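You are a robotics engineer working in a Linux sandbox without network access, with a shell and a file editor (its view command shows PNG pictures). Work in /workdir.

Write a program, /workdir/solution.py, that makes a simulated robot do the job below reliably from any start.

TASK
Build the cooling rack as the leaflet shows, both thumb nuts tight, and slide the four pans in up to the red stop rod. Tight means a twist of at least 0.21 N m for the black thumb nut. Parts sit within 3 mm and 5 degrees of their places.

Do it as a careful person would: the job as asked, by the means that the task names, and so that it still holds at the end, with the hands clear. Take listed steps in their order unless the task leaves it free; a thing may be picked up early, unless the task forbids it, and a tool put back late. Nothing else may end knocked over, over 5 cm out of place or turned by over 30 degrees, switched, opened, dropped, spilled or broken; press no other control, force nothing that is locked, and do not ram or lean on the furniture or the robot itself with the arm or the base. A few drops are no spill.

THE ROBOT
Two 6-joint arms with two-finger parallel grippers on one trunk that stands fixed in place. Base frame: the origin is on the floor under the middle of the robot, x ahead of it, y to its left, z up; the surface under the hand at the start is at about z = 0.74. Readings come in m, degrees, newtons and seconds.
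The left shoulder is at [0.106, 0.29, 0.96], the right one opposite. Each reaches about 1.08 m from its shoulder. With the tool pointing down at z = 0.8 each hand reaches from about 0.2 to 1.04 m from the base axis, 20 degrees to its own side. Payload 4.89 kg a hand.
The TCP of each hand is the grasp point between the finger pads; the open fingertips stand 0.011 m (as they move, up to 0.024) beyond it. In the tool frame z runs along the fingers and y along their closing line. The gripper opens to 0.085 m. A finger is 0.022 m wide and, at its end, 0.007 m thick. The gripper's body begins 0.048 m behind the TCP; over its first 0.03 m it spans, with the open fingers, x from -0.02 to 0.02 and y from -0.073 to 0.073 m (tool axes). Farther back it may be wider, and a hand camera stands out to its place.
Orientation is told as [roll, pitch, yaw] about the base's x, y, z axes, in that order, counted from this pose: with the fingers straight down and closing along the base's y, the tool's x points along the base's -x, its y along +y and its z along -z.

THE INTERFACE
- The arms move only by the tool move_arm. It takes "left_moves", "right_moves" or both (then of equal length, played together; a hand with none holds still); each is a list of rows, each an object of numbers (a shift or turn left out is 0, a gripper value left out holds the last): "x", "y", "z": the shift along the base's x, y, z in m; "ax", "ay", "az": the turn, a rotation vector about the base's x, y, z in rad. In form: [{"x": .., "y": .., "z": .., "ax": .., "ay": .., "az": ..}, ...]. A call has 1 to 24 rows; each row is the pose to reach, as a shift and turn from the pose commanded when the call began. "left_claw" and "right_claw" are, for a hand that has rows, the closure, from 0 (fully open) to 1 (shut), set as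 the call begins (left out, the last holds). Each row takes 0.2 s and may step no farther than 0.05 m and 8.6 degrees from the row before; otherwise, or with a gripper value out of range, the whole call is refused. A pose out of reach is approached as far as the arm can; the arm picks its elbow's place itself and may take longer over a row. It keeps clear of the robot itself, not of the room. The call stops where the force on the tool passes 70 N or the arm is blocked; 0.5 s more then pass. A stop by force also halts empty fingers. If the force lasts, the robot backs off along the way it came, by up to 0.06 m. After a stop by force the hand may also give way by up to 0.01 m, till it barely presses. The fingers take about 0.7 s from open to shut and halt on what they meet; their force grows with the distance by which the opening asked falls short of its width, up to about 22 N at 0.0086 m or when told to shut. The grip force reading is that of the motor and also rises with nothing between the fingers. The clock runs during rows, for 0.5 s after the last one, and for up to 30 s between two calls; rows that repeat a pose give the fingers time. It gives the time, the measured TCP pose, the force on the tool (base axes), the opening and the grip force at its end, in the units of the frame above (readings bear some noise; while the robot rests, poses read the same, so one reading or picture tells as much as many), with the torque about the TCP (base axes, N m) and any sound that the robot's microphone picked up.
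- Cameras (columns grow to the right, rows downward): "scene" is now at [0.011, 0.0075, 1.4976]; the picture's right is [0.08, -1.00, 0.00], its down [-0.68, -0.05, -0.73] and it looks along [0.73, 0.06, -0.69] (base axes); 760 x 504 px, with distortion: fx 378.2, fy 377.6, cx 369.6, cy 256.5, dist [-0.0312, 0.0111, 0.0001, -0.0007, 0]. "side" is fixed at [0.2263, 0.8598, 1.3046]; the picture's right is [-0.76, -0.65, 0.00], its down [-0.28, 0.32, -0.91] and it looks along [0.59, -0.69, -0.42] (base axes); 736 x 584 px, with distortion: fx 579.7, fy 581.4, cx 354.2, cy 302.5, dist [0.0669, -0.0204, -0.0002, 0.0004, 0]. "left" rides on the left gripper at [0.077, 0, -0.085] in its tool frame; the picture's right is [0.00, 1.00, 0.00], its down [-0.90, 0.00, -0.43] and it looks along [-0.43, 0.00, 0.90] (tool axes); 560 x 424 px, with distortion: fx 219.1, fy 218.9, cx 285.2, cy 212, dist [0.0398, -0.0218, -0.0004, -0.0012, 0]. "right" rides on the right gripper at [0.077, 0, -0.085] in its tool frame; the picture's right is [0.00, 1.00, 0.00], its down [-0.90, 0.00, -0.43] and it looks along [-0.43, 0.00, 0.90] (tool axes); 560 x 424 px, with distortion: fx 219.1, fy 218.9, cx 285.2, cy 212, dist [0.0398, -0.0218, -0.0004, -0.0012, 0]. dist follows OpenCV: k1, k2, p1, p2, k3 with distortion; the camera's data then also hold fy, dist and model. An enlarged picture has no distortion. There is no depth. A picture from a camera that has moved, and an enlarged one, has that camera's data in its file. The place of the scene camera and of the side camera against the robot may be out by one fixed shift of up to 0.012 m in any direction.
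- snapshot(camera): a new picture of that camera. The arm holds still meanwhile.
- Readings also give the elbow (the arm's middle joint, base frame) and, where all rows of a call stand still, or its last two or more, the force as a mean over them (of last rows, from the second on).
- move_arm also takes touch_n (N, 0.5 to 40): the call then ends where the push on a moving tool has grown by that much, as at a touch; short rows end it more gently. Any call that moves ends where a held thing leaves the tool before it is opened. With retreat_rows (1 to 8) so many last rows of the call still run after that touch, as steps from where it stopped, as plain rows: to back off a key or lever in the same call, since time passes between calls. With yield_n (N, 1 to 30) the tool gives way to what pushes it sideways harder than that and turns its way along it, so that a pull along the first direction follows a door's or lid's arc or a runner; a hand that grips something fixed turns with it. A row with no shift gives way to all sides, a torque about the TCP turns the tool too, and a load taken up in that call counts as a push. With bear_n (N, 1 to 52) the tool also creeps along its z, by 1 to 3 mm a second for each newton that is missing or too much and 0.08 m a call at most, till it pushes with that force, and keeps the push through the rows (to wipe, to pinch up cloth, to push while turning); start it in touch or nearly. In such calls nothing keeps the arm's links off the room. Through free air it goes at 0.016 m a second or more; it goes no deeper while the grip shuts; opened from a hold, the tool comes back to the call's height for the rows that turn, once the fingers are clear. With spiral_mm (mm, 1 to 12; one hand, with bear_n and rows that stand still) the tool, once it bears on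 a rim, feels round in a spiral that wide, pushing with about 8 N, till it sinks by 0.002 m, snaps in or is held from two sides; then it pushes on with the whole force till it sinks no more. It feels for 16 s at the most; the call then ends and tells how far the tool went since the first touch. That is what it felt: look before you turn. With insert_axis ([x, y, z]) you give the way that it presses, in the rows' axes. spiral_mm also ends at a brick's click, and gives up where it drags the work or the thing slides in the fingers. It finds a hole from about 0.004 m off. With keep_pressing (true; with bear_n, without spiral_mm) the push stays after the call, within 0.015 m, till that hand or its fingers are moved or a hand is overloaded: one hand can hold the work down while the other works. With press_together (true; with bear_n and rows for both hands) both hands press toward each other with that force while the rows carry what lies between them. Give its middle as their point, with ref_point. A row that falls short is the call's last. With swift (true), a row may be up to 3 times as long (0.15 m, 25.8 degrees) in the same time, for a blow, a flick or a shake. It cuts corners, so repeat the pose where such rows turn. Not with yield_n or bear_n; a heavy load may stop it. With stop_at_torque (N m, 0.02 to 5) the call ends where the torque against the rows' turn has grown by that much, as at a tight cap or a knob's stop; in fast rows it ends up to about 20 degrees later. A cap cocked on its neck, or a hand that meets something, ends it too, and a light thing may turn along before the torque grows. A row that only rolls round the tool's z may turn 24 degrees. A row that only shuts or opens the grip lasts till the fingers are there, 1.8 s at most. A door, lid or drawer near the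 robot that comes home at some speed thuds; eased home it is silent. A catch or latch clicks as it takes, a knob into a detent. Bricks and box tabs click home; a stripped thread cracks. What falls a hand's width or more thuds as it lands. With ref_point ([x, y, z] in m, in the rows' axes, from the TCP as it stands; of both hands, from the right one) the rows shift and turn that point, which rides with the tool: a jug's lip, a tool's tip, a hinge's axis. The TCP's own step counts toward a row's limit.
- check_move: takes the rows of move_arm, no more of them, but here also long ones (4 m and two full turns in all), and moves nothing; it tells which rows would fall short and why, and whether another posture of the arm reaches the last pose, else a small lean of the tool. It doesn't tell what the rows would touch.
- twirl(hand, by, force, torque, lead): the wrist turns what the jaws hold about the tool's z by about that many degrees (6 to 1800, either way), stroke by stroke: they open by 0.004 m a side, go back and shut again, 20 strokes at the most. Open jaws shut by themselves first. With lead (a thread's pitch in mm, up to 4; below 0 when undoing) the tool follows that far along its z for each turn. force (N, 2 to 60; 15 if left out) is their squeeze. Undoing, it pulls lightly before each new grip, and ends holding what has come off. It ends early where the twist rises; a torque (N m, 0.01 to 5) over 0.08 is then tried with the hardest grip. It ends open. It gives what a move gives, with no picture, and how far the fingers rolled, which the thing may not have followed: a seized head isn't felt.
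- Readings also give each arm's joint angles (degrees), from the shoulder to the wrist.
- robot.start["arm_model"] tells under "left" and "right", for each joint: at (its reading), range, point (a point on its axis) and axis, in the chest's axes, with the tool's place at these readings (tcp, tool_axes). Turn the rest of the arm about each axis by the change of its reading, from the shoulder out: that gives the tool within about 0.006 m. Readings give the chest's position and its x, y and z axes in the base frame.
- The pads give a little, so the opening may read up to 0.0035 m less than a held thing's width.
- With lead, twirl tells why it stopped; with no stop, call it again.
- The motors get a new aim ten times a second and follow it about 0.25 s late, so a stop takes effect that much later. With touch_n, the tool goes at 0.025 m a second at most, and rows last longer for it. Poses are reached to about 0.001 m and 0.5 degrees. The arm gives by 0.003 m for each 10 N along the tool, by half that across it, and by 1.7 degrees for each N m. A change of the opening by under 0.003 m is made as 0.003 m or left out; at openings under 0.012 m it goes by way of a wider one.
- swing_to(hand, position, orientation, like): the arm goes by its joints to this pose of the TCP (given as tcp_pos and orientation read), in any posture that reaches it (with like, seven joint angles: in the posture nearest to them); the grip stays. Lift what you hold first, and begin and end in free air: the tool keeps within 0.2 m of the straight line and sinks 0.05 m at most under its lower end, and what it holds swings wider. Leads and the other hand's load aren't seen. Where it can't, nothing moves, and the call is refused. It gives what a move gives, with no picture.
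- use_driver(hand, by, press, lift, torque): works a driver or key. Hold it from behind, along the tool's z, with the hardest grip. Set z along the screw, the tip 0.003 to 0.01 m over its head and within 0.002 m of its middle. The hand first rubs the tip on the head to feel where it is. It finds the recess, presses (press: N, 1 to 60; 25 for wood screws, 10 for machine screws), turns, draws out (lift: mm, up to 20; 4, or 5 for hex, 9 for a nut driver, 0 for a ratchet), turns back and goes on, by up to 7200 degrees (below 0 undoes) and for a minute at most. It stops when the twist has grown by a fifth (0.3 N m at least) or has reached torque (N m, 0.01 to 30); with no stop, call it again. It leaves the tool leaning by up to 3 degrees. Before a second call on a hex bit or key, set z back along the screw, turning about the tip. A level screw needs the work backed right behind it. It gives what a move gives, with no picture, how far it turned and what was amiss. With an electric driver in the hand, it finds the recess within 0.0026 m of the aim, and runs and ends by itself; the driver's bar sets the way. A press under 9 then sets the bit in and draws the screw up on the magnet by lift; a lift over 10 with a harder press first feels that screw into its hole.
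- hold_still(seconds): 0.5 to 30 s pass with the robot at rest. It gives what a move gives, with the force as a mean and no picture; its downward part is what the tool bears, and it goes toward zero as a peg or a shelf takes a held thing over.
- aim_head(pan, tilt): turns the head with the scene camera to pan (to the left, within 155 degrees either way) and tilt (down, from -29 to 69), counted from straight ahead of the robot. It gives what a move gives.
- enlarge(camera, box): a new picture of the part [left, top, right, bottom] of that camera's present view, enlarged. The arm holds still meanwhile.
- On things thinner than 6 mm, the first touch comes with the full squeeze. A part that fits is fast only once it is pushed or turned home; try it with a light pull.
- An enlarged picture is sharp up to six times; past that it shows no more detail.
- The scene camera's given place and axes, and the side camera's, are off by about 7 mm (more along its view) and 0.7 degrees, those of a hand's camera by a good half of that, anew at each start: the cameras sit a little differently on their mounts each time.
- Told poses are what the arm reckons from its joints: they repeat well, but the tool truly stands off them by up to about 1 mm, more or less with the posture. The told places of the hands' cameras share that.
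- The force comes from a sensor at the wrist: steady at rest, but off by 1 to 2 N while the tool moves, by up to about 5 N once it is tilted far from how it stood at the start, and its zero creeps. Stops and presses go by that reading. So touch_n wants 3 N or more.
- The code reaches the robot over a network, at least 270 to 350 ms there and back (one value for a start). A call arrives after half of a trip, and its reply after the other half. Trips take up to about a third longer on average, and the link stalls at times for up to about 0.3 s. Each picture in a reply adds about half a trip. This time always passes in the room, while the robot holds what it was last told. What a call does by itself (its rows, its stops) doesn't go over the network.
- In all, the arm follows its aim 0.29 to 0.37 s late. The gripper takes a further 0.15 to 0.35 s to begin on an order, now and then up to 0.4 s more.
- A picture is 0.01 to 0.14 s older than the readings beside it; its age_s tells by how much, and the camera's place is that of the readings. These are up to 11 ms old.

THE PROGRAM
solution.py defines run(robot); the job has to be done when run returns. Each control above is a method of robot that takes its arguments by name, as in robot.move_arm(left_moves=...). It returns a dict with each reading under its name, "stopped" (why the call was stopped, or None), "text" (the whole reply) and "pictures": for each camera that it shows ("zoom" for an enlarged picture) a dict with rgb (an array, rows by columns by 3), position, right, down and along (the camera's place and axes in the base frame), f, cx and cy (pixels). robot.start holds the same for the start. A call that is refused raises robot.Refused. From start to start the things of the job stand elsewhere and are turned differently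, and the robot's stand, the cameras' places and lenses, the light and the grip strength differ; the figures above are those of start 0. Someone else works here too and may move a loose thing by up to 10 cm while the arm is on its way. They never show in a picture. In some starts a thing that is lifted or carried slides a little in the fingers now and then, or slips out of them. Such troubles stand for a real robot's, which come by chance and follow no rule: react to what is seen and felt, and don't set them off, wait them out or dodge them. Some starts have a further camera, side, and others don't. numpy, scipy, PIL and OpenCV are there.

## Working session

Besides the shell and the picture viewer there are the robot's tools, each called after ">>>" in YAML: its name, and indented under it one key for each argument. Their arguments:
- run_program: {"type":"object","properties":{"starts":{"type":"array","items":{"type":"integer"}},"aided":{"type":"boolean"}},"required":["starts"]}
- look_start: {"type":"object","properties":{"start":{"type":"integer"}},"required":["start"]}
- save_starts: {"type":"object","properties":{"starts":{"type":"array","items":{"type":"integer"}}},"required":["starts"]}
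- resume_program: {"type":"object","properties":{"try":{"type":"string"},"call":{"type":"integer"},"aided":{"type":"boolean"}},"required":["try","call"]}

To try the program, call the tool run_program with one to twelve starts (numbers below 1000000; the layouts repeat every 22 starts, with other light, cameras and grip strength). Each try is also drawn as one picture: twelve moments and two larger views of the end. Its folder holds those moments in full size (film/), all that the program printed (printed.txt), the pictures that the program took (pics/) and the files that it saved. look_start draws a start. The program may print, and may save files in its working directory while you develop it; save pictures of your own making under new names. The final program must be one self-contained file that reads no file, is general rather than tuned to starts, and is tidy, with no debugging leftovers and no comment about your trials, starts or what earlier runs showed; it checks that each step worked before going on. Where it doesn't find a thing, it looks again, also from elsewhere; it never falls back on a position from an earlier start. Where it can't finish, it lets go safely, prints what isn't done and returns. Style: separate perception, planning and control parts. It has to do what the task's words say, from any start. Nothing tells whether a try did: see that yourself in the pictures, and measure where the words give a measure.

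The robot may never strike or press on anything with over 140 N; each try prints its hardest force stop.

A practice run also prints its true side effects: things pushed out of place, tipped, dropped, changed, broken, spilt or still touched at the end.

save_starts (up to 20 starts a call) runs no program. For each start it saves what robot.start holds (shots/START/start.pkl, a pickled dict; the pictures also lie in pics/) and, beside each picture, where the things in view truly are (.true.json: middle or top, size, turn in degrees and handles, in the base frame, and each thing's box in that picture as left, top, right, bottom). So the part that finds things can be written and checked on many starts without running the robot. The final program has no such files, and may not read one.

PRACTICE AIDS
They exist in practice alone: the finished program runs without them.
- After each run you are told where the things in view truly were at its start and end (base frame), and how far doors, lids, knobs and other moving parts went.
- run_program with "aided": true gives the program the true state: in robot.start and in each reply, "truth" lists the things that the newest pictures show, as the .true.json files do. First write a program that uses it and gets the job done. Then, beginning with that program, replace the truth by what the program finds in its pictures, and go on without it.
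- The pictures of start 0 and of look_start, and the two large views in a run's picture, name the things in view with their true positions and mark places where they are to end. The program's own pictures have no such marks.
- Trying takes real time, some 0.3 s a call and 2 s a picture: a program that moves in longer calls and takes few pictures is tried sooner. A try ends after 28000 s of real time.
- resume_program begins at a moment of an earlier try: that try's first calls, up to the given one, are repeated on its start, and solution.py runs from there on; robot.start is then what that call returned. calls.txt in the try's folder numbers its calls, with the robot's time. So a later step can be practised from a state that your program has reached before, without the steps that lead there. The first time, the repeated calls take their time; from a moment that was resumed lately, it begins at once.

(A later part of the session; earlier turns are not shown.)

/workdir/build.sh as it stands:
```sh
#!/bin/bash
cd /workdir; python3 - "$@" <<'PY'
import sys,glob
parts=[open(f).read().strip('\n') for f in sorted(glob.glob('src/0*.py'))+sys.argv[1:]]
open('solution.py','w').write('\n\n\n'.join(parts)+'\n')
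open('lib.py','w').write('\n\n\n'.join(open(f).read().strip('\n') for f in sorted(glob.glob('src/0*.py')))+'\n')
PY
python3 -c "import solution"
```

>>> run_program:
  starts: [78,79,80,81,82,83,84,85,86,87,88,89]

```text
start 78: the program ran to its end; ended at 851 s after 373 calls; force stops 0; side effects: none; picture: runs/025_start78/film.png
truly, at the start (base frame, m): side frame middle [0.87, 0.365, 0.857], turned -82.0 degrees; side frame middle [0.878, 0.305, 0.857], turned -82.0 degrees; red stop rod middle [0.755, 0.319, 0.838], turned 8.0 degrees; wooden top bar middle [0.664, -0.606, 0.754], turned 102.0 degrees; black bun pan middle [0.691, -0.4, 0.75], turned 178.0 degrees; silver bun pan middle [0.934, -0.36, 0.75], turned -127.0 degrees; black bun pan middle [0.875, 0.17, 0.75], turned 0.0 degrees; silver bun pan middle [0.693, 0.106, 0.75], turned 85.0 degrees; black thumb nut middle [0.797, -0.54, 0.747], turned 156.0 degrees; black thumb nut middle [0.762, -0.268, 0.747], turned -57.0 degrees; wooden frame holder middle [0.839, 0.331, 0.751], turned -82.0 degrees
truly, at the end (base frame, m): side frame middle [0.86, -0.006, 0.855], turned -90.0 degrees; side frame middle [0.86, -0.194, 0.855], turned 90.0 degrees; red stop rod middle [0.933, -0.1, 0.836], turned -45.0 degrees; wooden top bar middle [0.86, -0.099, 0.959], turned -90.0 degrees; black bun pan middle [0.861, -0.1, 0.8], turned -90.0 degrees; silver bun pan middle [0.861, -0.101, 0.914], turned -90.0 degrees; black bun pan middle [0.861, -0.101, 0.876], turned 90.0 degrees; silver bun pan middle [0.862, -0.101, 0.838], turned 90.0 degrees; black thumb nut middle [0.86, 0.0, 0.96], turned -177.0 degrees; black thumb nut middle [0.86, -0.2, 0.96], turned -75.0 degrees
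The right side frame is in place.
The left side frame is in place.
The stop rod is in place.
The top bar is in place.
The right thumb nut is tight at 0.36 N m.
The left thumb nut is tight at 0.38 N m.
The lower black pan is in place.
The lower silver pan is in place.
The upper black pan is in place.
The upper silver pan is in place.
The rack is built and the four pans are in.

start 79: the program ran to its end; ended at 602 s after 220 calls; force stops 0; side effects: none; picture: runs/025_start79/film.png
truly, at the start (base frame, m): side frame middle [0.798, 0.435, 0.857], turned -89.0 degrees; side frame middle [0.799, 0.375, 0.857], turned -89.0 degrees; red stop rod middle [0.678, 0.403, 0.838], turned 1.0 degrees; wooden top bar middle [0.743, -0.432, 0.754], turned 8.0 degrees; black bun pan middle [0.676, -0.252, 0.75], turned -85.0 degrees; silver bun pan middle [0.89, -0.287, 0.75], turned -91.0 degrees; black bun pan middle [0.933, 0.202, 0.75], turned -84.0 degrees; silver bun pan middle [0.685, 0.107, 0.75], turned -76.0 degrees; black thumb nut middle [0.768, -0.555, 0.747], turned 92.0 degrees; black thumb nut middle [0.842, -0.541, 0.747], turned -1.0 degrees; wooden frame holder middle [0.763, 0.405, 0.751], turned -89.0 degrees
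truly, at the end (base frame, m): side frame middle [0.86, 0.044, 0.855], turned -90.0 degrees; side frame middle [0.86, -0.144, 0.855], turned 90.0 degrees; red stop rod middle [0.933, -0.05, 0.836], turned -44.0 degrees; wooden top bar middle [0.86, -0.05, 0.959], turned 90.0 degrees; black bun pan middle [0.676, -0.252, 0.75], turned -85.0 degrees; silver bun pan middle [0.89, -0.287, 0.75], turned -91.0 degrees; black bun pan middle [0.933, 0.202, 0.75], turned -84.0 degrees; silver bun pan middle [0.685, 0.107, 0.75], turned -76.0 degrees; black thumb nut middle [0.768, -0.555, 0.747], turned 92.0 degrees; black thumb nut middle [0.842, -0.26, 0.757], turned 69.0 degrees
The right side frame is in place.
The left side frame is in place.
The stop rod is in place.
The top bar is in place.
Trying again: the nut slipped out of the fingers.
Trying again: the nut no longer lies as it was seen.
Trying again: the nut no longer lies as it was seen.
Trying again: the nut no longer lies as it was seen.
Trying again: the nut no longer lies as it was seen.
Trying again: the nut no longer lies as it was seen.
Trying again: the nut no longer lies as it was seen.
Giving up: the nut no longer lies as it was seen. Not done: right thumb nut, left thumb nut, lower black pan, lower silver pan, upper black pan, upper silver pan.

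start 80: the program ran to its end; ended at 898 s after 373 calls; force stops 0; side effects: none; picture: runs/025_start80/film.png
truly, at the start (base frame, m): side frame middle [0.902, 0.446, 0.857], turned -74.0 degrees; side frame middle [0.918, 0.388, 0.857], turned -74.0 degrees; red stop rod middle [0.794, 0.385, 0.838], turned 16.0 degrees; wooden top bar middle [0.918, -0.46, 0.754], turned -171.0 degrees; black bun pan middle [0.707, -0.292, 0.75], turned -87.0 degrees; silver bun pan middle [0.916, -0.276, 0.75], turned -172.0 degrees; black bun pan middle [0.915, 0.229, 0.75], turned 1.0 degrees; silver bun pan middle [0.684, 0.109, 0.75], turned -98.0 degrees; black thumb nut middle [0.735, -0.504, 0.747], turned -70.0 degrees; black thumb nut middle [0.967, -0.523, 0.747], turned 178.0 degrees; wooden frame holder middle [0.876, 0.408, 0.751], turned -74.0 degrees
truly, at the end (base frame, m): side frame middle [0.86, 0.044, 0.855], turned -90.0 degrees; side frame middle [0.86, -0.144, 0.855], turned 90.0 degrees; red stop rod middle [0.933, -0.05, 0.836], turned 4.0 degrees; wooden top bar middle [0.859, -0.051, 0.959], turned -90.0 degrees; black bun pan middle [0.862, -0.049, 0.876], turned -90.0 degrees; silver bun pan middle [0.862, -0.049, 0.914], turned 90.0 degrees; black bun pan middle [0.861, -0.049, 0.8], turned 90.0 degrees; silver bun pan middle [0.861, -0.049, 0.838], turned -90.0 degrees; black thumb nut middle [0.86, -0.15, 0.96], turned -61.0 degrees; black thumb nut middle [0.86, 0.05, 0.96], turned -151.0 degrees
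The right side frame is in place.
The left side frame is in place.
The stop rod is in place.
The top bar is in place.
The right thumb nut is tight at 0.35 N m.
The left thumb nut is tight at 0.31 N m.
The lower black pan is in place.
The lower silver pan is in place.
The upper black pan is in place.
The upper silver pan is in place.
The rack is built and the four pans are in.

start 81: the program ran to its end; ended at 867 s after 367 calls; force stops 0; side effects: none; picture: runs/025_start81/film.png
truly, at the start (base frame, m): side frame middle [0.928, 0.361, 0.857], turned -96.0 degrees; side frame middle [0.922, 0.302, 0.857], turned -96.0 degrees; red stop rod middle [0.806, 0.345, 0.838], turned -6.0 degrees; wooden top bar middle [0.859, -0.543, 0.754], turned 3.0 degrees; black bun pan middle [0.686, -0.249, 0.75], turned 105.0 degrees; silver bun pan middle [0.896, -0.349, 0.75], turned -104.0 degrees; black bun pan middle [0.892, 0.148, 0.75], turned -83.0 degrees; silver bun pan middle [0.707, 0.142, 0.75], turned -86.0 degrees; black thumb nut middle [0.773, -0.465, 0.747], turned 124.0 degrees; black thumb nut middle [0.775, -0.61, 0.747], turned -172.0 degrees
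truly, at the end (base frame, m): side frame middle [0.86, -0.006, 0.855], turned -90.0 degrees; side frame middle [0.86, -0.194, 0.855], turned 90.0 degrees; red stop rod middle [0.933, -0.1, 0.836], turned -13.0 degrees; wooden top bar middle [0.86, -0.1, 0.959], turned 91.0 degrees; black bun pan middle [0.861, -0.1, 0.8], turned 90.0 degrees; silver bun pan middle [0.862, -0.101, 0.838], turned -90.0 degrees; black bun pan middle [0.861, -0.101, 0.876], turned -90.0 degrees; silver bun pan middle [0.86, -0.099, 0.914], turned -90.0 degrees; black thumb nut middle [0.86, -0.2, 0.96], turned 120.0 degrees; black thumb nut middle [0.86, 0.0, 0.96], turned -129.0 degrees
The right side frame is in place.
The left side frame is in place.
The stop rod is in place.
The top bar is in place.
The right thumb nut is tight at 0.36 N m.
The left thumb nut is tight at 0.36 N m.
The lower black pan is in place.
The lower silver pan is in place.
The upper black pan is in place.
The upper silver pan is in place.
The rack is built and the four pans are in.

start 82: the program ran to its end; ended at 856 s after 373 calls; force stops 0; side effects: none; picture: runs/025_start82/film.png
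truly, at the start (base frame, m): side frame middle [0.819, 0.359, 0.857], turned -59.0 degrees; side frame middle [0.85, 0.308, 0.857], turned -59.0 degrees; red stop rod middle [0.731, 0.273, 0.838], turned 31.0 degrees; wooden top bar middle [0.787, -0.544, 0.754], turned 1.0 degrees; black bun pan middle [0.763, -0.395, 0.75], turned -95.0 degrees; silver bun pan middle [0.968, -0.418, 0.75], turned -89.0 degrees; black bun pan middle [0.983, 0.096, 0.75], turned -94.0 degrees; silver bun pan middle [0.746, 0.094, 0.75], turned -94.0 degrees; black thumb nut middle [0.794, -0.718, 0.747], turned 39.0 degrees; black thumb nut middle [0.892, -0.6, 0.747], turned 42.0 degrees; blue rack base middle [0.92, -0.15, 0.75], turned -90.0 degrees
truly, at the end (base frame, m): side frame middle [0.91, -0.056, 0.855], turned -90.0 degrees; side frame middle [0.91, -0.244, 0.855], turned 90.0 degrees; red stop rod middle [0.983, -0.15, 0.837], turned -13.0 degrees; wooden top bar middle [0.91, -0.151, 0.959], turned 90.0 degrees; black bun pan middle [0.912, -0.15, 0.8], turned -90.0 degrees; silver bun pan middle [0.912, -0.15, 0.914], turned -90.0 degrees; black bun pan middle [0.911, -0.148, 0.876], turned -90.0 degrees; silver bun pan middle [0.912, -0.149, 0.838], turned -90.0 degrees; black thumb nut middle [0.91, -0.05, 0.96], turned 67.0 degrees; black thumb nut middle [0.91, -0.25, 0.96], turned 37.0 degrees
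The right side frame is in place.
The left side frame is in place.
The stop rod is in place.
The top bar is in place.
The right thumb nut is tight at 0.38 N m.
The left thumb nut is tight at 0.33 N m.
The lower black pan is in place.
The lower silver pan is in place.
The upper black pan is in place.
Trying again: the pan no longer lies as it was seen.
The upper silver pan is in place.
The rack is built and the four pans are in.

start 83: the program ran to its end; ended at 906 s after 380 calls; force stops 0; side effects: none; picture: runs/025_start83/film.png
truly, at the start (base frame, m): side frame middle [0.821, 0.391, 0.857], turned -107.0 degrees; side frame middle [0.803, 0.334, 0.857], turned -107.0 degrees; red stop rod middle [0.697, 0.398, 0.838], turned -17.0 degrees; wooden top bar middle [0.79, -0.508, 0.754], turned 21.0 degrees; black bun pan middle [0.693, -0.292, 0.75], turned -101.0 degrees; silver bun pan middle [0.893, -0.343, 0.75], turned 172.0 degrees; black bun pan middle [0.959, 0.172, 0.75], turned -1.0 degrees; silver bun pan middle [0.685, 0.172, 0.75], turned -87.0 degrees; black thumb nut middle [0.64, -0.532, 0.747], turned 78.0 degrees; black thumb nut middle [0.842, -0.607, 0.747], turned 81.0 degrees; blue rack base middle [0.87, -0.1, 0.75], turned -90.0 degrees; wooden frame holder middle [0.779, 0.373, 0.751], turned -107.0 degrees
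truly, at the end (base frame, m): side frame middle [0.86, -0.006, 0.855], turned -90.0 degrees; side frame middle [0.86, -0.193, 0.855], turned 90.0 degrees; red stop rod middle [0.933, -0.1, 0.836], turned -81.0 degrees; wooden top bar middle [0.86, -0.1, 0.959], turned 91.0 degrees; black bun pan middle [0.861, -0.1, 0.8], turned -90.0 degrees; silver bun pan middle [0.861, -0.099, 0.838], turned 90.0 degrees; black bun pan middle [0.861, -0.1, 0.876], turned 90.0 degrees; silver bun pan middle [0.861, -0.099, 0.914], turned -90.0 degrees; black thumb nut middle [0.86, -0.199, 0.96], turned 97.0 degrees; black thumb nut middle [0.86, 0.0, 0.96], turned 120.0 degrees
The right side frame is in place.
The left side frame is in place.
The stop rod is in place.
The top bar is in place.
The right thumb nut is tight at 0.33 N m.
The left thumb nut is tight at 0.35 N m.
The lower black pan is in place.
The lower silver pan is in place.
The upper black pan is in place.
The upper silver pan is in place.
The rack is built and the four pans are in.

start 84: the program ran to its end; ended at 953 s after 415 calls; force stops 0; side effects: none; picture: runs/025_start84/film.png
truly, at the start (base frame, m): side frame middle [0.888, 0.537, 0.857], turned -106.0 degrees; side frame middle [0.871, 0.48, 0.857], turned -106.0 degrees; red stop rod middle [0.764, 0.543, 0.838], turned -16.0 degrees; wooden top bar middle [0.711, -0.249, 0.754], turned -143.0 degrees; black bun pan middle [0.688, -0.026, 0.75], turned -88.0 degrees; silver bun pan middle [0.91, -0.214, 0.75], turned 95.0 degrees; black bun pan middle [1.011, 0.295, 0.75], turned -33.0 degrees; silver bun pan middle [0.694, 0.28, 0.75], turned -96.0 degrees; black thumb nut middle [0.794, -0.525, 0.747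], turned 73.0 degrees; black thumb nut middle [0.865, -0.41, 0.747], turned -122.0 degrees
truly, at the end (base frame, m): side frame middle [0.86, 0.144, 0.855], turned -90.0 degrees; side frame middle [0.86, -0.044, 0.855], turned 90.0 degrees; red stop rod middle [0.933, 0.05, 0.836], turned -29.0 degrees; wooden top bar middle [0.86, 0.049, 0.959], turned -90.0 degrees; black bun pan middle [0.861, 0.05, 0.8], turned -90.0 degrees; silver bun pan middle [0.861, 0.049, 0.914], turned 90.0 degrees; black bun pan middle [0.861, 0.051, 0.876], turned -90.0 degrees; silver bun pan middle [0.861, 0.05, 0.838], turned -90.0 degrees; black thumb nut middle [0.86, 0.15, 0.96], turned 7.0 degrees; black thumb nut middle [0.86, -0.05, 0.96], turned -113.0 degrees
The right side frame is in place.
The left side frame is in place.
The stop rod is in place.
The top bar is in place.
The right thumb nut is tight at 0.35 N m.
Trying again: the nut slipped out of the fingers.
The left thumb nut is tight at 0.33 N m.
The lower black pan is in place.
Trying again: the pan slipped out of the fingers.
The lower silver pan is in place.
The upper black pan is in place.
The upper silver pan is in place.
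The rack is built and the four pans are in.

start 85: the program ran to its end; ended at 923 s after 381 calls; force stops 0; side effects: none; picture: runs/025_start85/film.png
truly, at the start (base frame, m): side frame middle [0.764, 0.476, 0.857], turned -91.0 degrees; side frame middle [0.763, 0.416, 0.857], turned -91.0 degrees; red stop rod middle [0.644, 0.449, 0.838], turned -1.0 degrees; wooden top bar middle [0.716, -0.462, 0.754], turned 34.0 degrees; black bun pan middle [0.702, -0.245, 0.75], turned -91.0 degrees; silver bun pan middle [0.945, -0.205, 0.75], turned 0.0 degrees; black bun pan middle [0.943, 0.266, 0.75], turned 83.0 degrees; silver bun pan middle [0.674, 0.175, 0.75], turned 91.0 degrees; black thumb nut middle [0.806, -0.219, 0.747], turned -176.0 degrees; black thumb nut middle [0.952, -0.39, 0.747], turned 37.0 degrees; wooden frame holder middle [0.729, 0.447, 0.751], turned -91.0 degrees
truly, at the end (base frame, m): side frame middle [0.86, 0.094, 0.855], turned -90.0 degrees; side frame middle [0.86, -0.094, 0.855], turned 90.0 degrees; red stop rod middle [0.933, 0.0, 0.836], turned -59.0 degrees; wooden top bar middle [0.86, -0.001, 0.959], turned 91.0 degrees; black bun pan middle [0.862, 0.0, 0.8], turned -90.0 degrees; silver bun pan middle [0.861, 0.001, 0.914], turned -90.0 degrees; black bun pan middle [0.861, 0.0, 0.876], turned 90.0 degrees; silver bun pan middle [0.862, 0.0, 0.838], turned 90.0 degrees; black thumb nut middle [0.86, -0.1, 0.96], turned 158.0 degrees; black thumb nut middle [0.86, 0.1, 0.96], turned 48.0 degrees
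The right side frame is in place.
The left side frame is in place.
The stop rod is in place.
The top bar is in place.
Trying again: the nut slipped out of the fingers.
The right thumb nut is tight at 0.33 N m.
The left thumb nut is tight at 0.34 N m.
The lower black pan is in place.
Trying again: the pan slipped out of the fingers.
The lower silver pan is in place.
The upper black pan is in place.
The upper silver pan is in place.
The rack is built and the four pans are in.

start 86: the program ran to its end; ended at 876 s after 376 calls; force stops 0; side effects: none; picture: runs/025_start86/film.png
truly, at the start (base frame, m): side frame middle [0.889, 0.43, 0.857], turned -120.0 degrees; side frame middle [0.859, 0.378, 0.857], turned -120.0 degrees; red stop rod middle [0.771, 0.465, 0.838], turned -30.0 degrees; wooden top bar middle [0.792, -0.458, 0.754], turned 172.0 degrees; black bun pan middle [0.69, -0.201, 0.75], turned -90.0 degrees; silver bun pan middle [0.933, -0.3, 0.75], turned -92.0 degrees; black bun pan middle [0.897, 0.199, 0.75], turned 169.0 degrees; silver bun pan middle [0.692, 0.168, 0.75], turned -98.0 degrees; black thumb nut middle [0.802, -0.633, 0.747], turned 24.0 degrees; black thumb nut middle [0.795, -0.566, 0.747], turned -112.0 degrees; wooden frame holder middle [0.844, 0.422, 0.751], turned -120.0 degrees
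truly, at the end (base frame, m): side frame middle [0.86, 0.044, 0.855], turned -90.0 degrees; side frame middle [0.86, -0.144, 0.855], turned 90.0 degrees; red stop rod middle [0.933, -0.05, 0.836], turned -44.0 degrees; wooden top bar middle [0.86, -0.049, 0.959], turned -89.0 degrees; black bun pan middle [0.861, -0.049, 0.8], turned -90.0 degrees; silver bun pan middle [0.862, -0.05, 0.914], turned -90.0 degrees; black bun pan middle [0.861, -0.049, 0.876], turned -90.0 degrees; silver bun pan middle [0.862, -0.05, 0.838], turned -90.0 degrees; black thumb nut middle [0.86, 0.05, 0.96], turned 70.0 degrees; black thumb nut middle [0.86, -0.15, 0.96], turned -101.0 degrees
The right side frame is in place.
The left side frame is in place.
The stop rod is in place.
The top bar is in place.
The right thumb nut is tight at 0.36 N m.
The left thumb nut is tight at 0.30 N m.
The lower black pan is in place.
The lower silver pan is in place.
The upper black pan is in place.
The upper silver pan is in place.
The rack is built and the four pans are in.

start 87: the program ran to its end; ended at 983 s after 423 calls; force stops 0; side effects: none; picture: runs/025_start87/film.png
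truly, at the start (base frame, m): side frame middle [0.932, 0.46, 0.857], turned -91.0 degrees; side frame middle [0.931, 0.4, 0.857], turned -91.0 degrees; red stop rod middle [0.811, 0.434, 0.838], turned -1.0 degrees; wooden top bar middle [0.895, -0.51, 0.754], turned -177.0 degrees; black bun pan middle [0.729, -0.305, 0.75], turned 9.0 degrees; silver bun pan middle [0.94, -0.344, 0.75], turned 101.0 degrees; black bun pan middle [0.966, 0.194, 0.75], turned -10.0 degrees; silver bun pan middle [0.69, 0.096, 0.75], turned -94.0 degrees; black thumb nut middle [0.916, -0.598, 0.747], turned 25.0 degrees; black thumb nut middle [0.829, -0.592, 0.747], turned -163.0 degrees; blue rack base middle [0.87, -0.05, 0.75], turned -90.0 degrees
truly, at the end (base frame, m): side frame middle [0.86, 0.044, 0.855], turned -90.0 degrees; side frame middle [0.86, -0.144, 0.855], turned 90.0 degrees; red stop rod middle [0.933, -0.05, 0.836], turned -14.0 degrees; wooden top bar middle [0.859, -0.051, 0.959], turned -90.0 degrees; black bun pan middle [0.862, -0.05, 0.8], turned 90.0 degrees; silver bun pan middle [0.861, -0.051, 0.914], turned 90.0 degrees; black bun pan middle [0.861, -0.05, 0.876], turned -90.0 degrees; silver bun pan middle [0.861, -0.049, 0.838], turned -90.0 degrees; black thumb nut middle [0.86, 0.05, 0.96], turned 15.0 degrees; black thumb nut middle [0.86, -0.15, 0.96], turned -150.0 degrees
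The right side frame is in place.
The left side frame is in place.
The stop rod is in place.
The top bar is in place.
The right thumb nut is tight at 0.33 N m.
Trying again: the nut slipped out of the fingers.
Trying again: the fingers did not close on the nut alone.
The left thumb nut is tight at 0.34 N m.
The lower black pan is in place.
The lower silver pan is in place.
The upper black pan is in place.
The upper silver pan is in place.
The rack is built and the four pans are in.

start 88: the program ran to its end; ended at 911 s after 375 calls; force stops 0; side effects: none; picture: runs/025_start88/film.png
truly, at the start (base frame, m): side frame middle [0.91, 0.541, 0.857], turned -113.0 degrees; side frame middle [0.886, 0.485, 0.857], turned -113.0 degrees; red stop rod middle [0.788, 0.561, 0.838], turned -23.0 degrees; wooden top bar middle [0.796, -0.344, 0.754], turned -2.0 degrees; black bun pan middle [0.697, -0.132, 0.75], turned -84.0 degrees; silver bun pan middle [0.859, -0.212, 0.75], turned -94.0 degrees; black bun pan middle [0.936, 0.291, 0.75], turned -87.0 degrees; silver bun pan middle [0.74, 0.315, 0.75], turned -95.0 degrees; black thumb nut middle [0.887, -0.474, 0.747], turned 11.0 degrees; black thumb nut middle [0.791, -0.414, 0.747], turned 110.0 degrees; wooden frame holder middle [0.866, 0.528, 0.751], turned -113.0 degrees
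truly, at the end (base frame, m): side frame middle [0.86, 0.144, 0.855], turned -90.0 degrees; side frame middle [0.86, -0.044, 0.855], turned 90.0 degrees; red stop rod middle [0.933, 0.05, 0.836], turned -45.0 degrees; wooden top bar middle [0.859, 0.051, 0.959], turned 90.0 degrees; black bun pan middle [0.861, 0.049, 0.8], turned -90.0 degrees; silver bun pan middle [0.861, 0.05, 0.838], turned -90.0 degrees; black bun pan middle [0.861, 0.05, 0.876], turned -90.0 degrees; silver bun pan middle [0.86, 0.049, 0.914], turned -90.0 degrees; black thumb nut middle [0.86, 0.15, 0.96], turned 40.0 degrees; black thumb nut middle [0.86, -0.05, 0.96], turned 126.0 degrees
The right side frame is in place.
The left side frame is in place.
The stop rod is in place.
The top bar is in place.
The right thumb nut is tight at 0.28 N m.
The left thumb nut is tight at 0.30 N m.
The lower black pan is in place.
The lower silver pan is in place.
The upper black pan is in place.
The upper silver pan is in place.
The rack is built and the four pans are in.

start 89: the program ran to its end; ended at 941 s after 397 calls; force stops 0; side effects: none; picture: runs/025_start89/film.png
truly, at the start (base frame, m): side frame middle [0.854, 0.327, 0.857], turned -92.0 degrees; side frame middle [0.852, 0.267, 0.857], turned -92.0 degrees; red stop rod middle [0.733, 0.303, 0.838], turned -2.0 degrees; wooden top bar middle [0.879, -0.644, 0.754], turned 21.0 degrees; black bun pan middle [0.695, -0.318, 0.75], turned -95.0 degrees; silver bun pan middle [0.944, -0.419, 0.75], turned -115.0 degrees; black bun pan middle [0.968, 0.121, 0.75], turned -14.0 degrees; silver bun pan middle [0.691, 0.113, 0.75], turned -96.0 degrees; black thumb nut middle [0.808, -0.389, 0.747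], turned 84.0 degrees; black thumb nut middle [0.764, -0.501, 0.747], turned 162.0 degrees; blue rack base middle [0.87, -0.15, 0.75], turned -90.0 degrees
truly, at the end (base frame, m): side frame middle [0.861, -0.056, 0.855], turned -90.0 degrees; side frame middle [0.86, -0.244, 0.855], turned 90.0 degrees; red stop rod middle [0.933, -0.15, 0.836], turned -44.0 degrees; wooden top bar middle [0.86, -0.15, 0.959], turned 90.0 degrees; black bun pan middle [0.862, -0.149, 0.8], turned -90.0 degrees; silver bun pan middle [0.861, -0.149, 0.838], turned -90.0 degrees; black bun pan middle [0.862, -0.15, 0.876], turned -90.0 degrees; silver bun pan middle [0.861, -0.15, 0.914], turned -90.0 degrees; black thumb nut middle [0.86, -0.25, 0.96], turned 84.0 degrees; black thumb nut middle [0.861, -0.05, 0.96], turned 172.0 degrees
The right side frame is in place.
The left side frame is in place.
The stop rod is in place.
The top bar is in place.
The right thumb nut is tight at 0.34 N m.
The left thumb nut is tight at 0.36 N m.
The lower black pan is in place.
The lower silver pan is in place.
The upper black pan is in place.
The upper silver pan is in place.
The rack is built and the four pans are in.
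```

```bash
cd /workdir; cp solution.py keep/solution025.py; sed -n '112,150p' runs/025_start79/calls.txt | cut -c1-120; ls runs/025_start79/pics | grep png | sed -n '45,75p' | tr '\n' ' '
```

```text
112 280.7 s move_arm
113 281.0 s enlarge
114 281.6 s enlarge
115 287.0 s move_arm
116 287.4 s enlarge
117 291.0 s move_arm
118 293.4 s move_arm
119 293.8 s enlarge
120 296.2 s move_arm
121 299.8 s move_arm
122 300.7 s move_arm
123 302.4 s move_arm
124 304.6 s move_arm
125 308.8 s move_arm
126 309.2 s enlarge
127 309.7 s enlarge
128 310.9 s enlarge
129 317.9 s move_arm
130 318.4 s enlarge
131 318.9 s enlarge
132 321.8 s enlarge
133 324.1 s enlarge
134 326.2 s enlarge
135 357.4 s move_arm
136 363.4 s move_arm
137 363.7 s enlarge
138 366.3 s move_arm
139 366.7 s enlarge
140 372.3 s move_arm
141 372.7 s enlarge
142 373.2 s enlarge
143 374.5 s enlarge
144 375.5 s enlarge
145 382.5 s move_arm
146 382.9 s enlarge
147 383.4 s enlarge
148 384.4 s enlarge
149 386.7 s enlarge
150 389.7 s enlarge
133_zoom.png 140_zoom.png 142_zoom.png 143_zoom.png 146_zoom.png 149_zoom.png 157_zoom.png 158_zoom.png 159_zoom.png 161_zoom.png 162_zoom.png 164_zoom.png 165_zoom.png 166_zoom.png 170_zoom.png 172_zoom.png 174_zoom.png 175_zoom.png 176_zoom.png 177_zoom.png 180_zoom.png 181_zoom.png 182_zoom.png 183_zoom.png 184_zoom.png 185_zoom.png 187_zoom.png 190_zoom.png 191_zoom.png 192_zoom.png 193_zoom.png 
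```

```bash
cd /workdir && cat sheet.py; ls runs/025_start79/pics | head -8; cd runs/025_start79/pics; ls 12[3-9]* 13* 14*| tr '\n' ' '; cat ../../../exp/res*.py 2>/dev/null | head -30; ls ../../../exp
```

```text
import sys
from PIL import Image
# sheet.py out cols scale files...
out,cols,sc=sys.argv[1],int(sys.argv[2]),float(sys.argv[3])
ims=[Image.open(f).convert('RGB') for f in sys.argv[4:]]
ims=[i.resize((int(i.width*sc),int(i.height*sc)),Image.LANCZOS) for i in ims]
w=max(i.width for i in ims);h=max(i.height for i in ims)
W=Image.new('RGB',(w*cols,h*((len(ims)+cols-1)//cols)))
for k,i in enumerate(ims): W.paste(i,((k%cols)*w,(k//cols)*h))
W.save(out)
000_left.json
000_left.png
000_right.json
000_right.png
000_scene.json
000_scene.png
000_side.json
000_side.png
125_zoom.json 125_zoom.png 128_zoom.json 128_zoom.png 133_zoom.json 133_zoom.png 140_zoom.json 140_zoom.png 142_zoom.json 142_zoom.png 143_zoom.json 143_zoom.png 146_zoom.json 146_zoom.png 149_zoom.json 149_zoom.png RESUME='/workdir/runs/020_start35/v/s197.pkl'
base.py
e1.py
e2.py
e3.py
e4.py
e5.py
e6.py
e7.py
e8.py
inject.py
res.py
trace.py
```

```bash
cd /workdir/runs/025_start79/pics && ls *zoom.png | tail -62 | tr '\n' ' '; python /workdir/sheet.py /workdir/pics/a.png 4 0.5 $(ls *zoom.png | sed -n '/^17[4-9]/p;/^18/p;/^19/p' | head -16)
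```

```text
174_zoom.png 175_zoom.png 176_zoom.png 177_zoom.png 180_zoom.png 181_zoom.png 182_zoom.png 183_zoom.png 184_zoom.png 185_zoom.png 187_zoom.png 190_zoom.png 191_zoom.png 192_zoom.png 193_zoom.png 195_zoom.png 196_zoom.png 197_zoom.png 198_zoom.png 200_zoom.png 201_zoom.png 203_zoom.png 206_zoom.png 207_zoom.png 208_zoom.png 209_zoom.png 211_zoom.png 212_zoom.png 213_zoom.png 214_zoom.png 215_zoom.png 218_zoom.png 220_zoom.png 221_zoom.png 222_zoom.png 223_zoom.png 225_zoom.png 226_zoom.png 227_zoom.png 228_zoom.png 229_zoom.png 232_zoom.png 234_zoom.png 235_zoom.png 236_zoom.png 237_zoom.png 239_zoom.png 240_zoom.png 241_zoom.png 242_zoom.png 243_zoom.png 246_zoom.png 248_zoom.png 249_zoom.png 250_zoom.png 251_zoom.png 253_zoom.png 254_zoom.png 255_zoom.png 256_zoom.png 257_zoom.png 260_zoom.png 
```

View /workdir/pics/a.png

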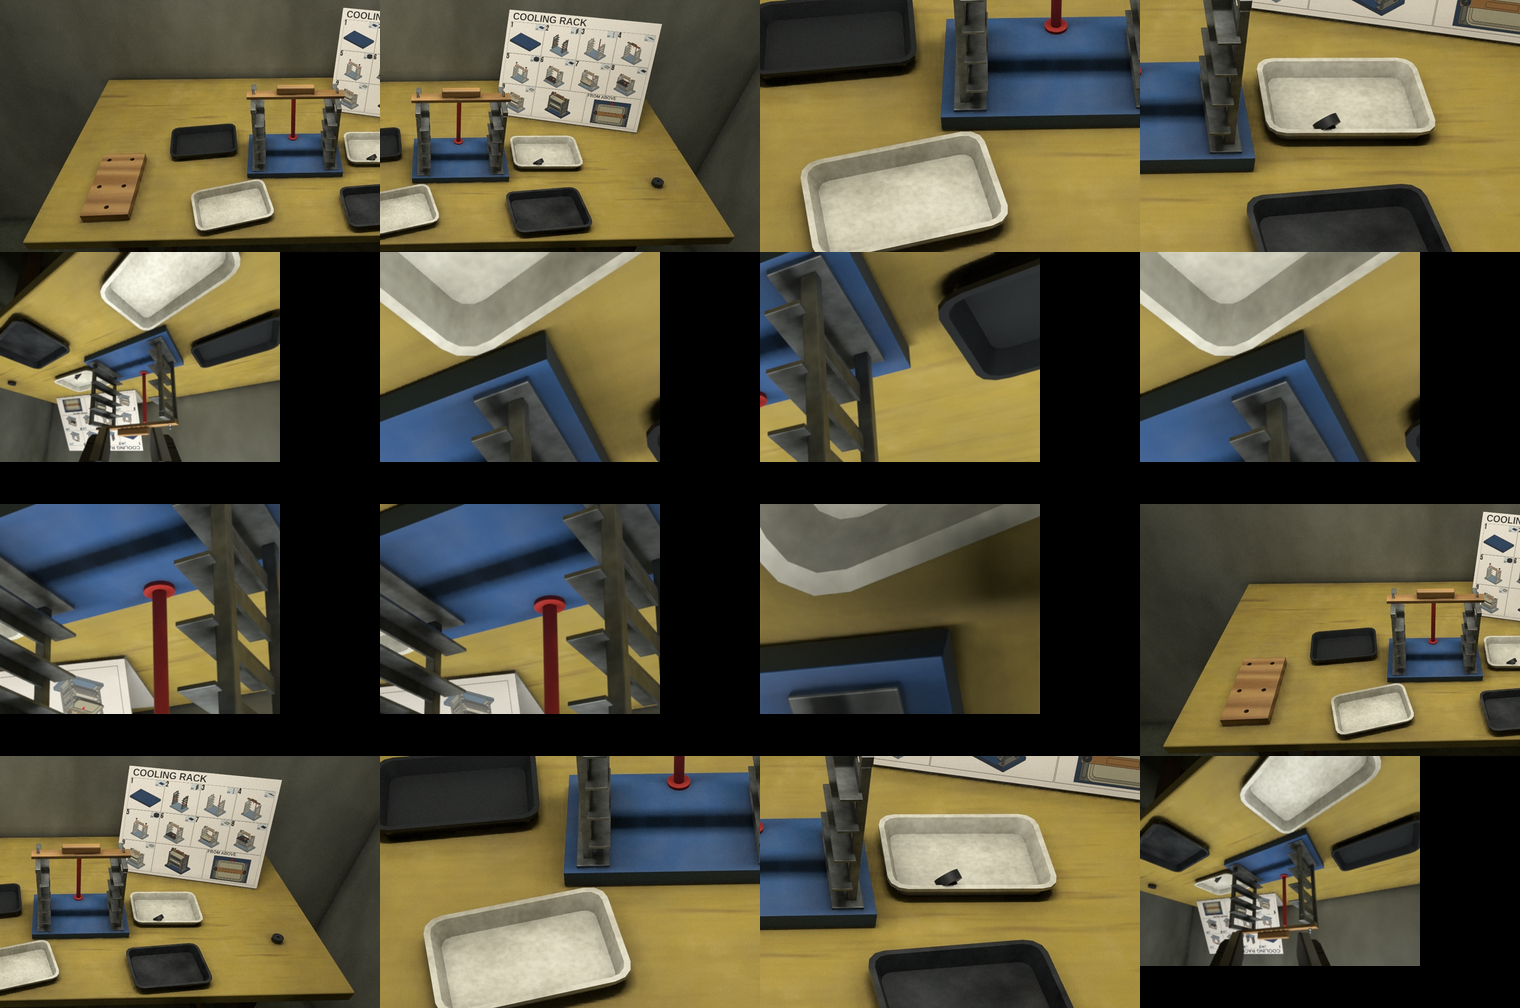

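```bash
cd /workdir; ./build.sh exp/trace.py
```

```text
(no output)
```

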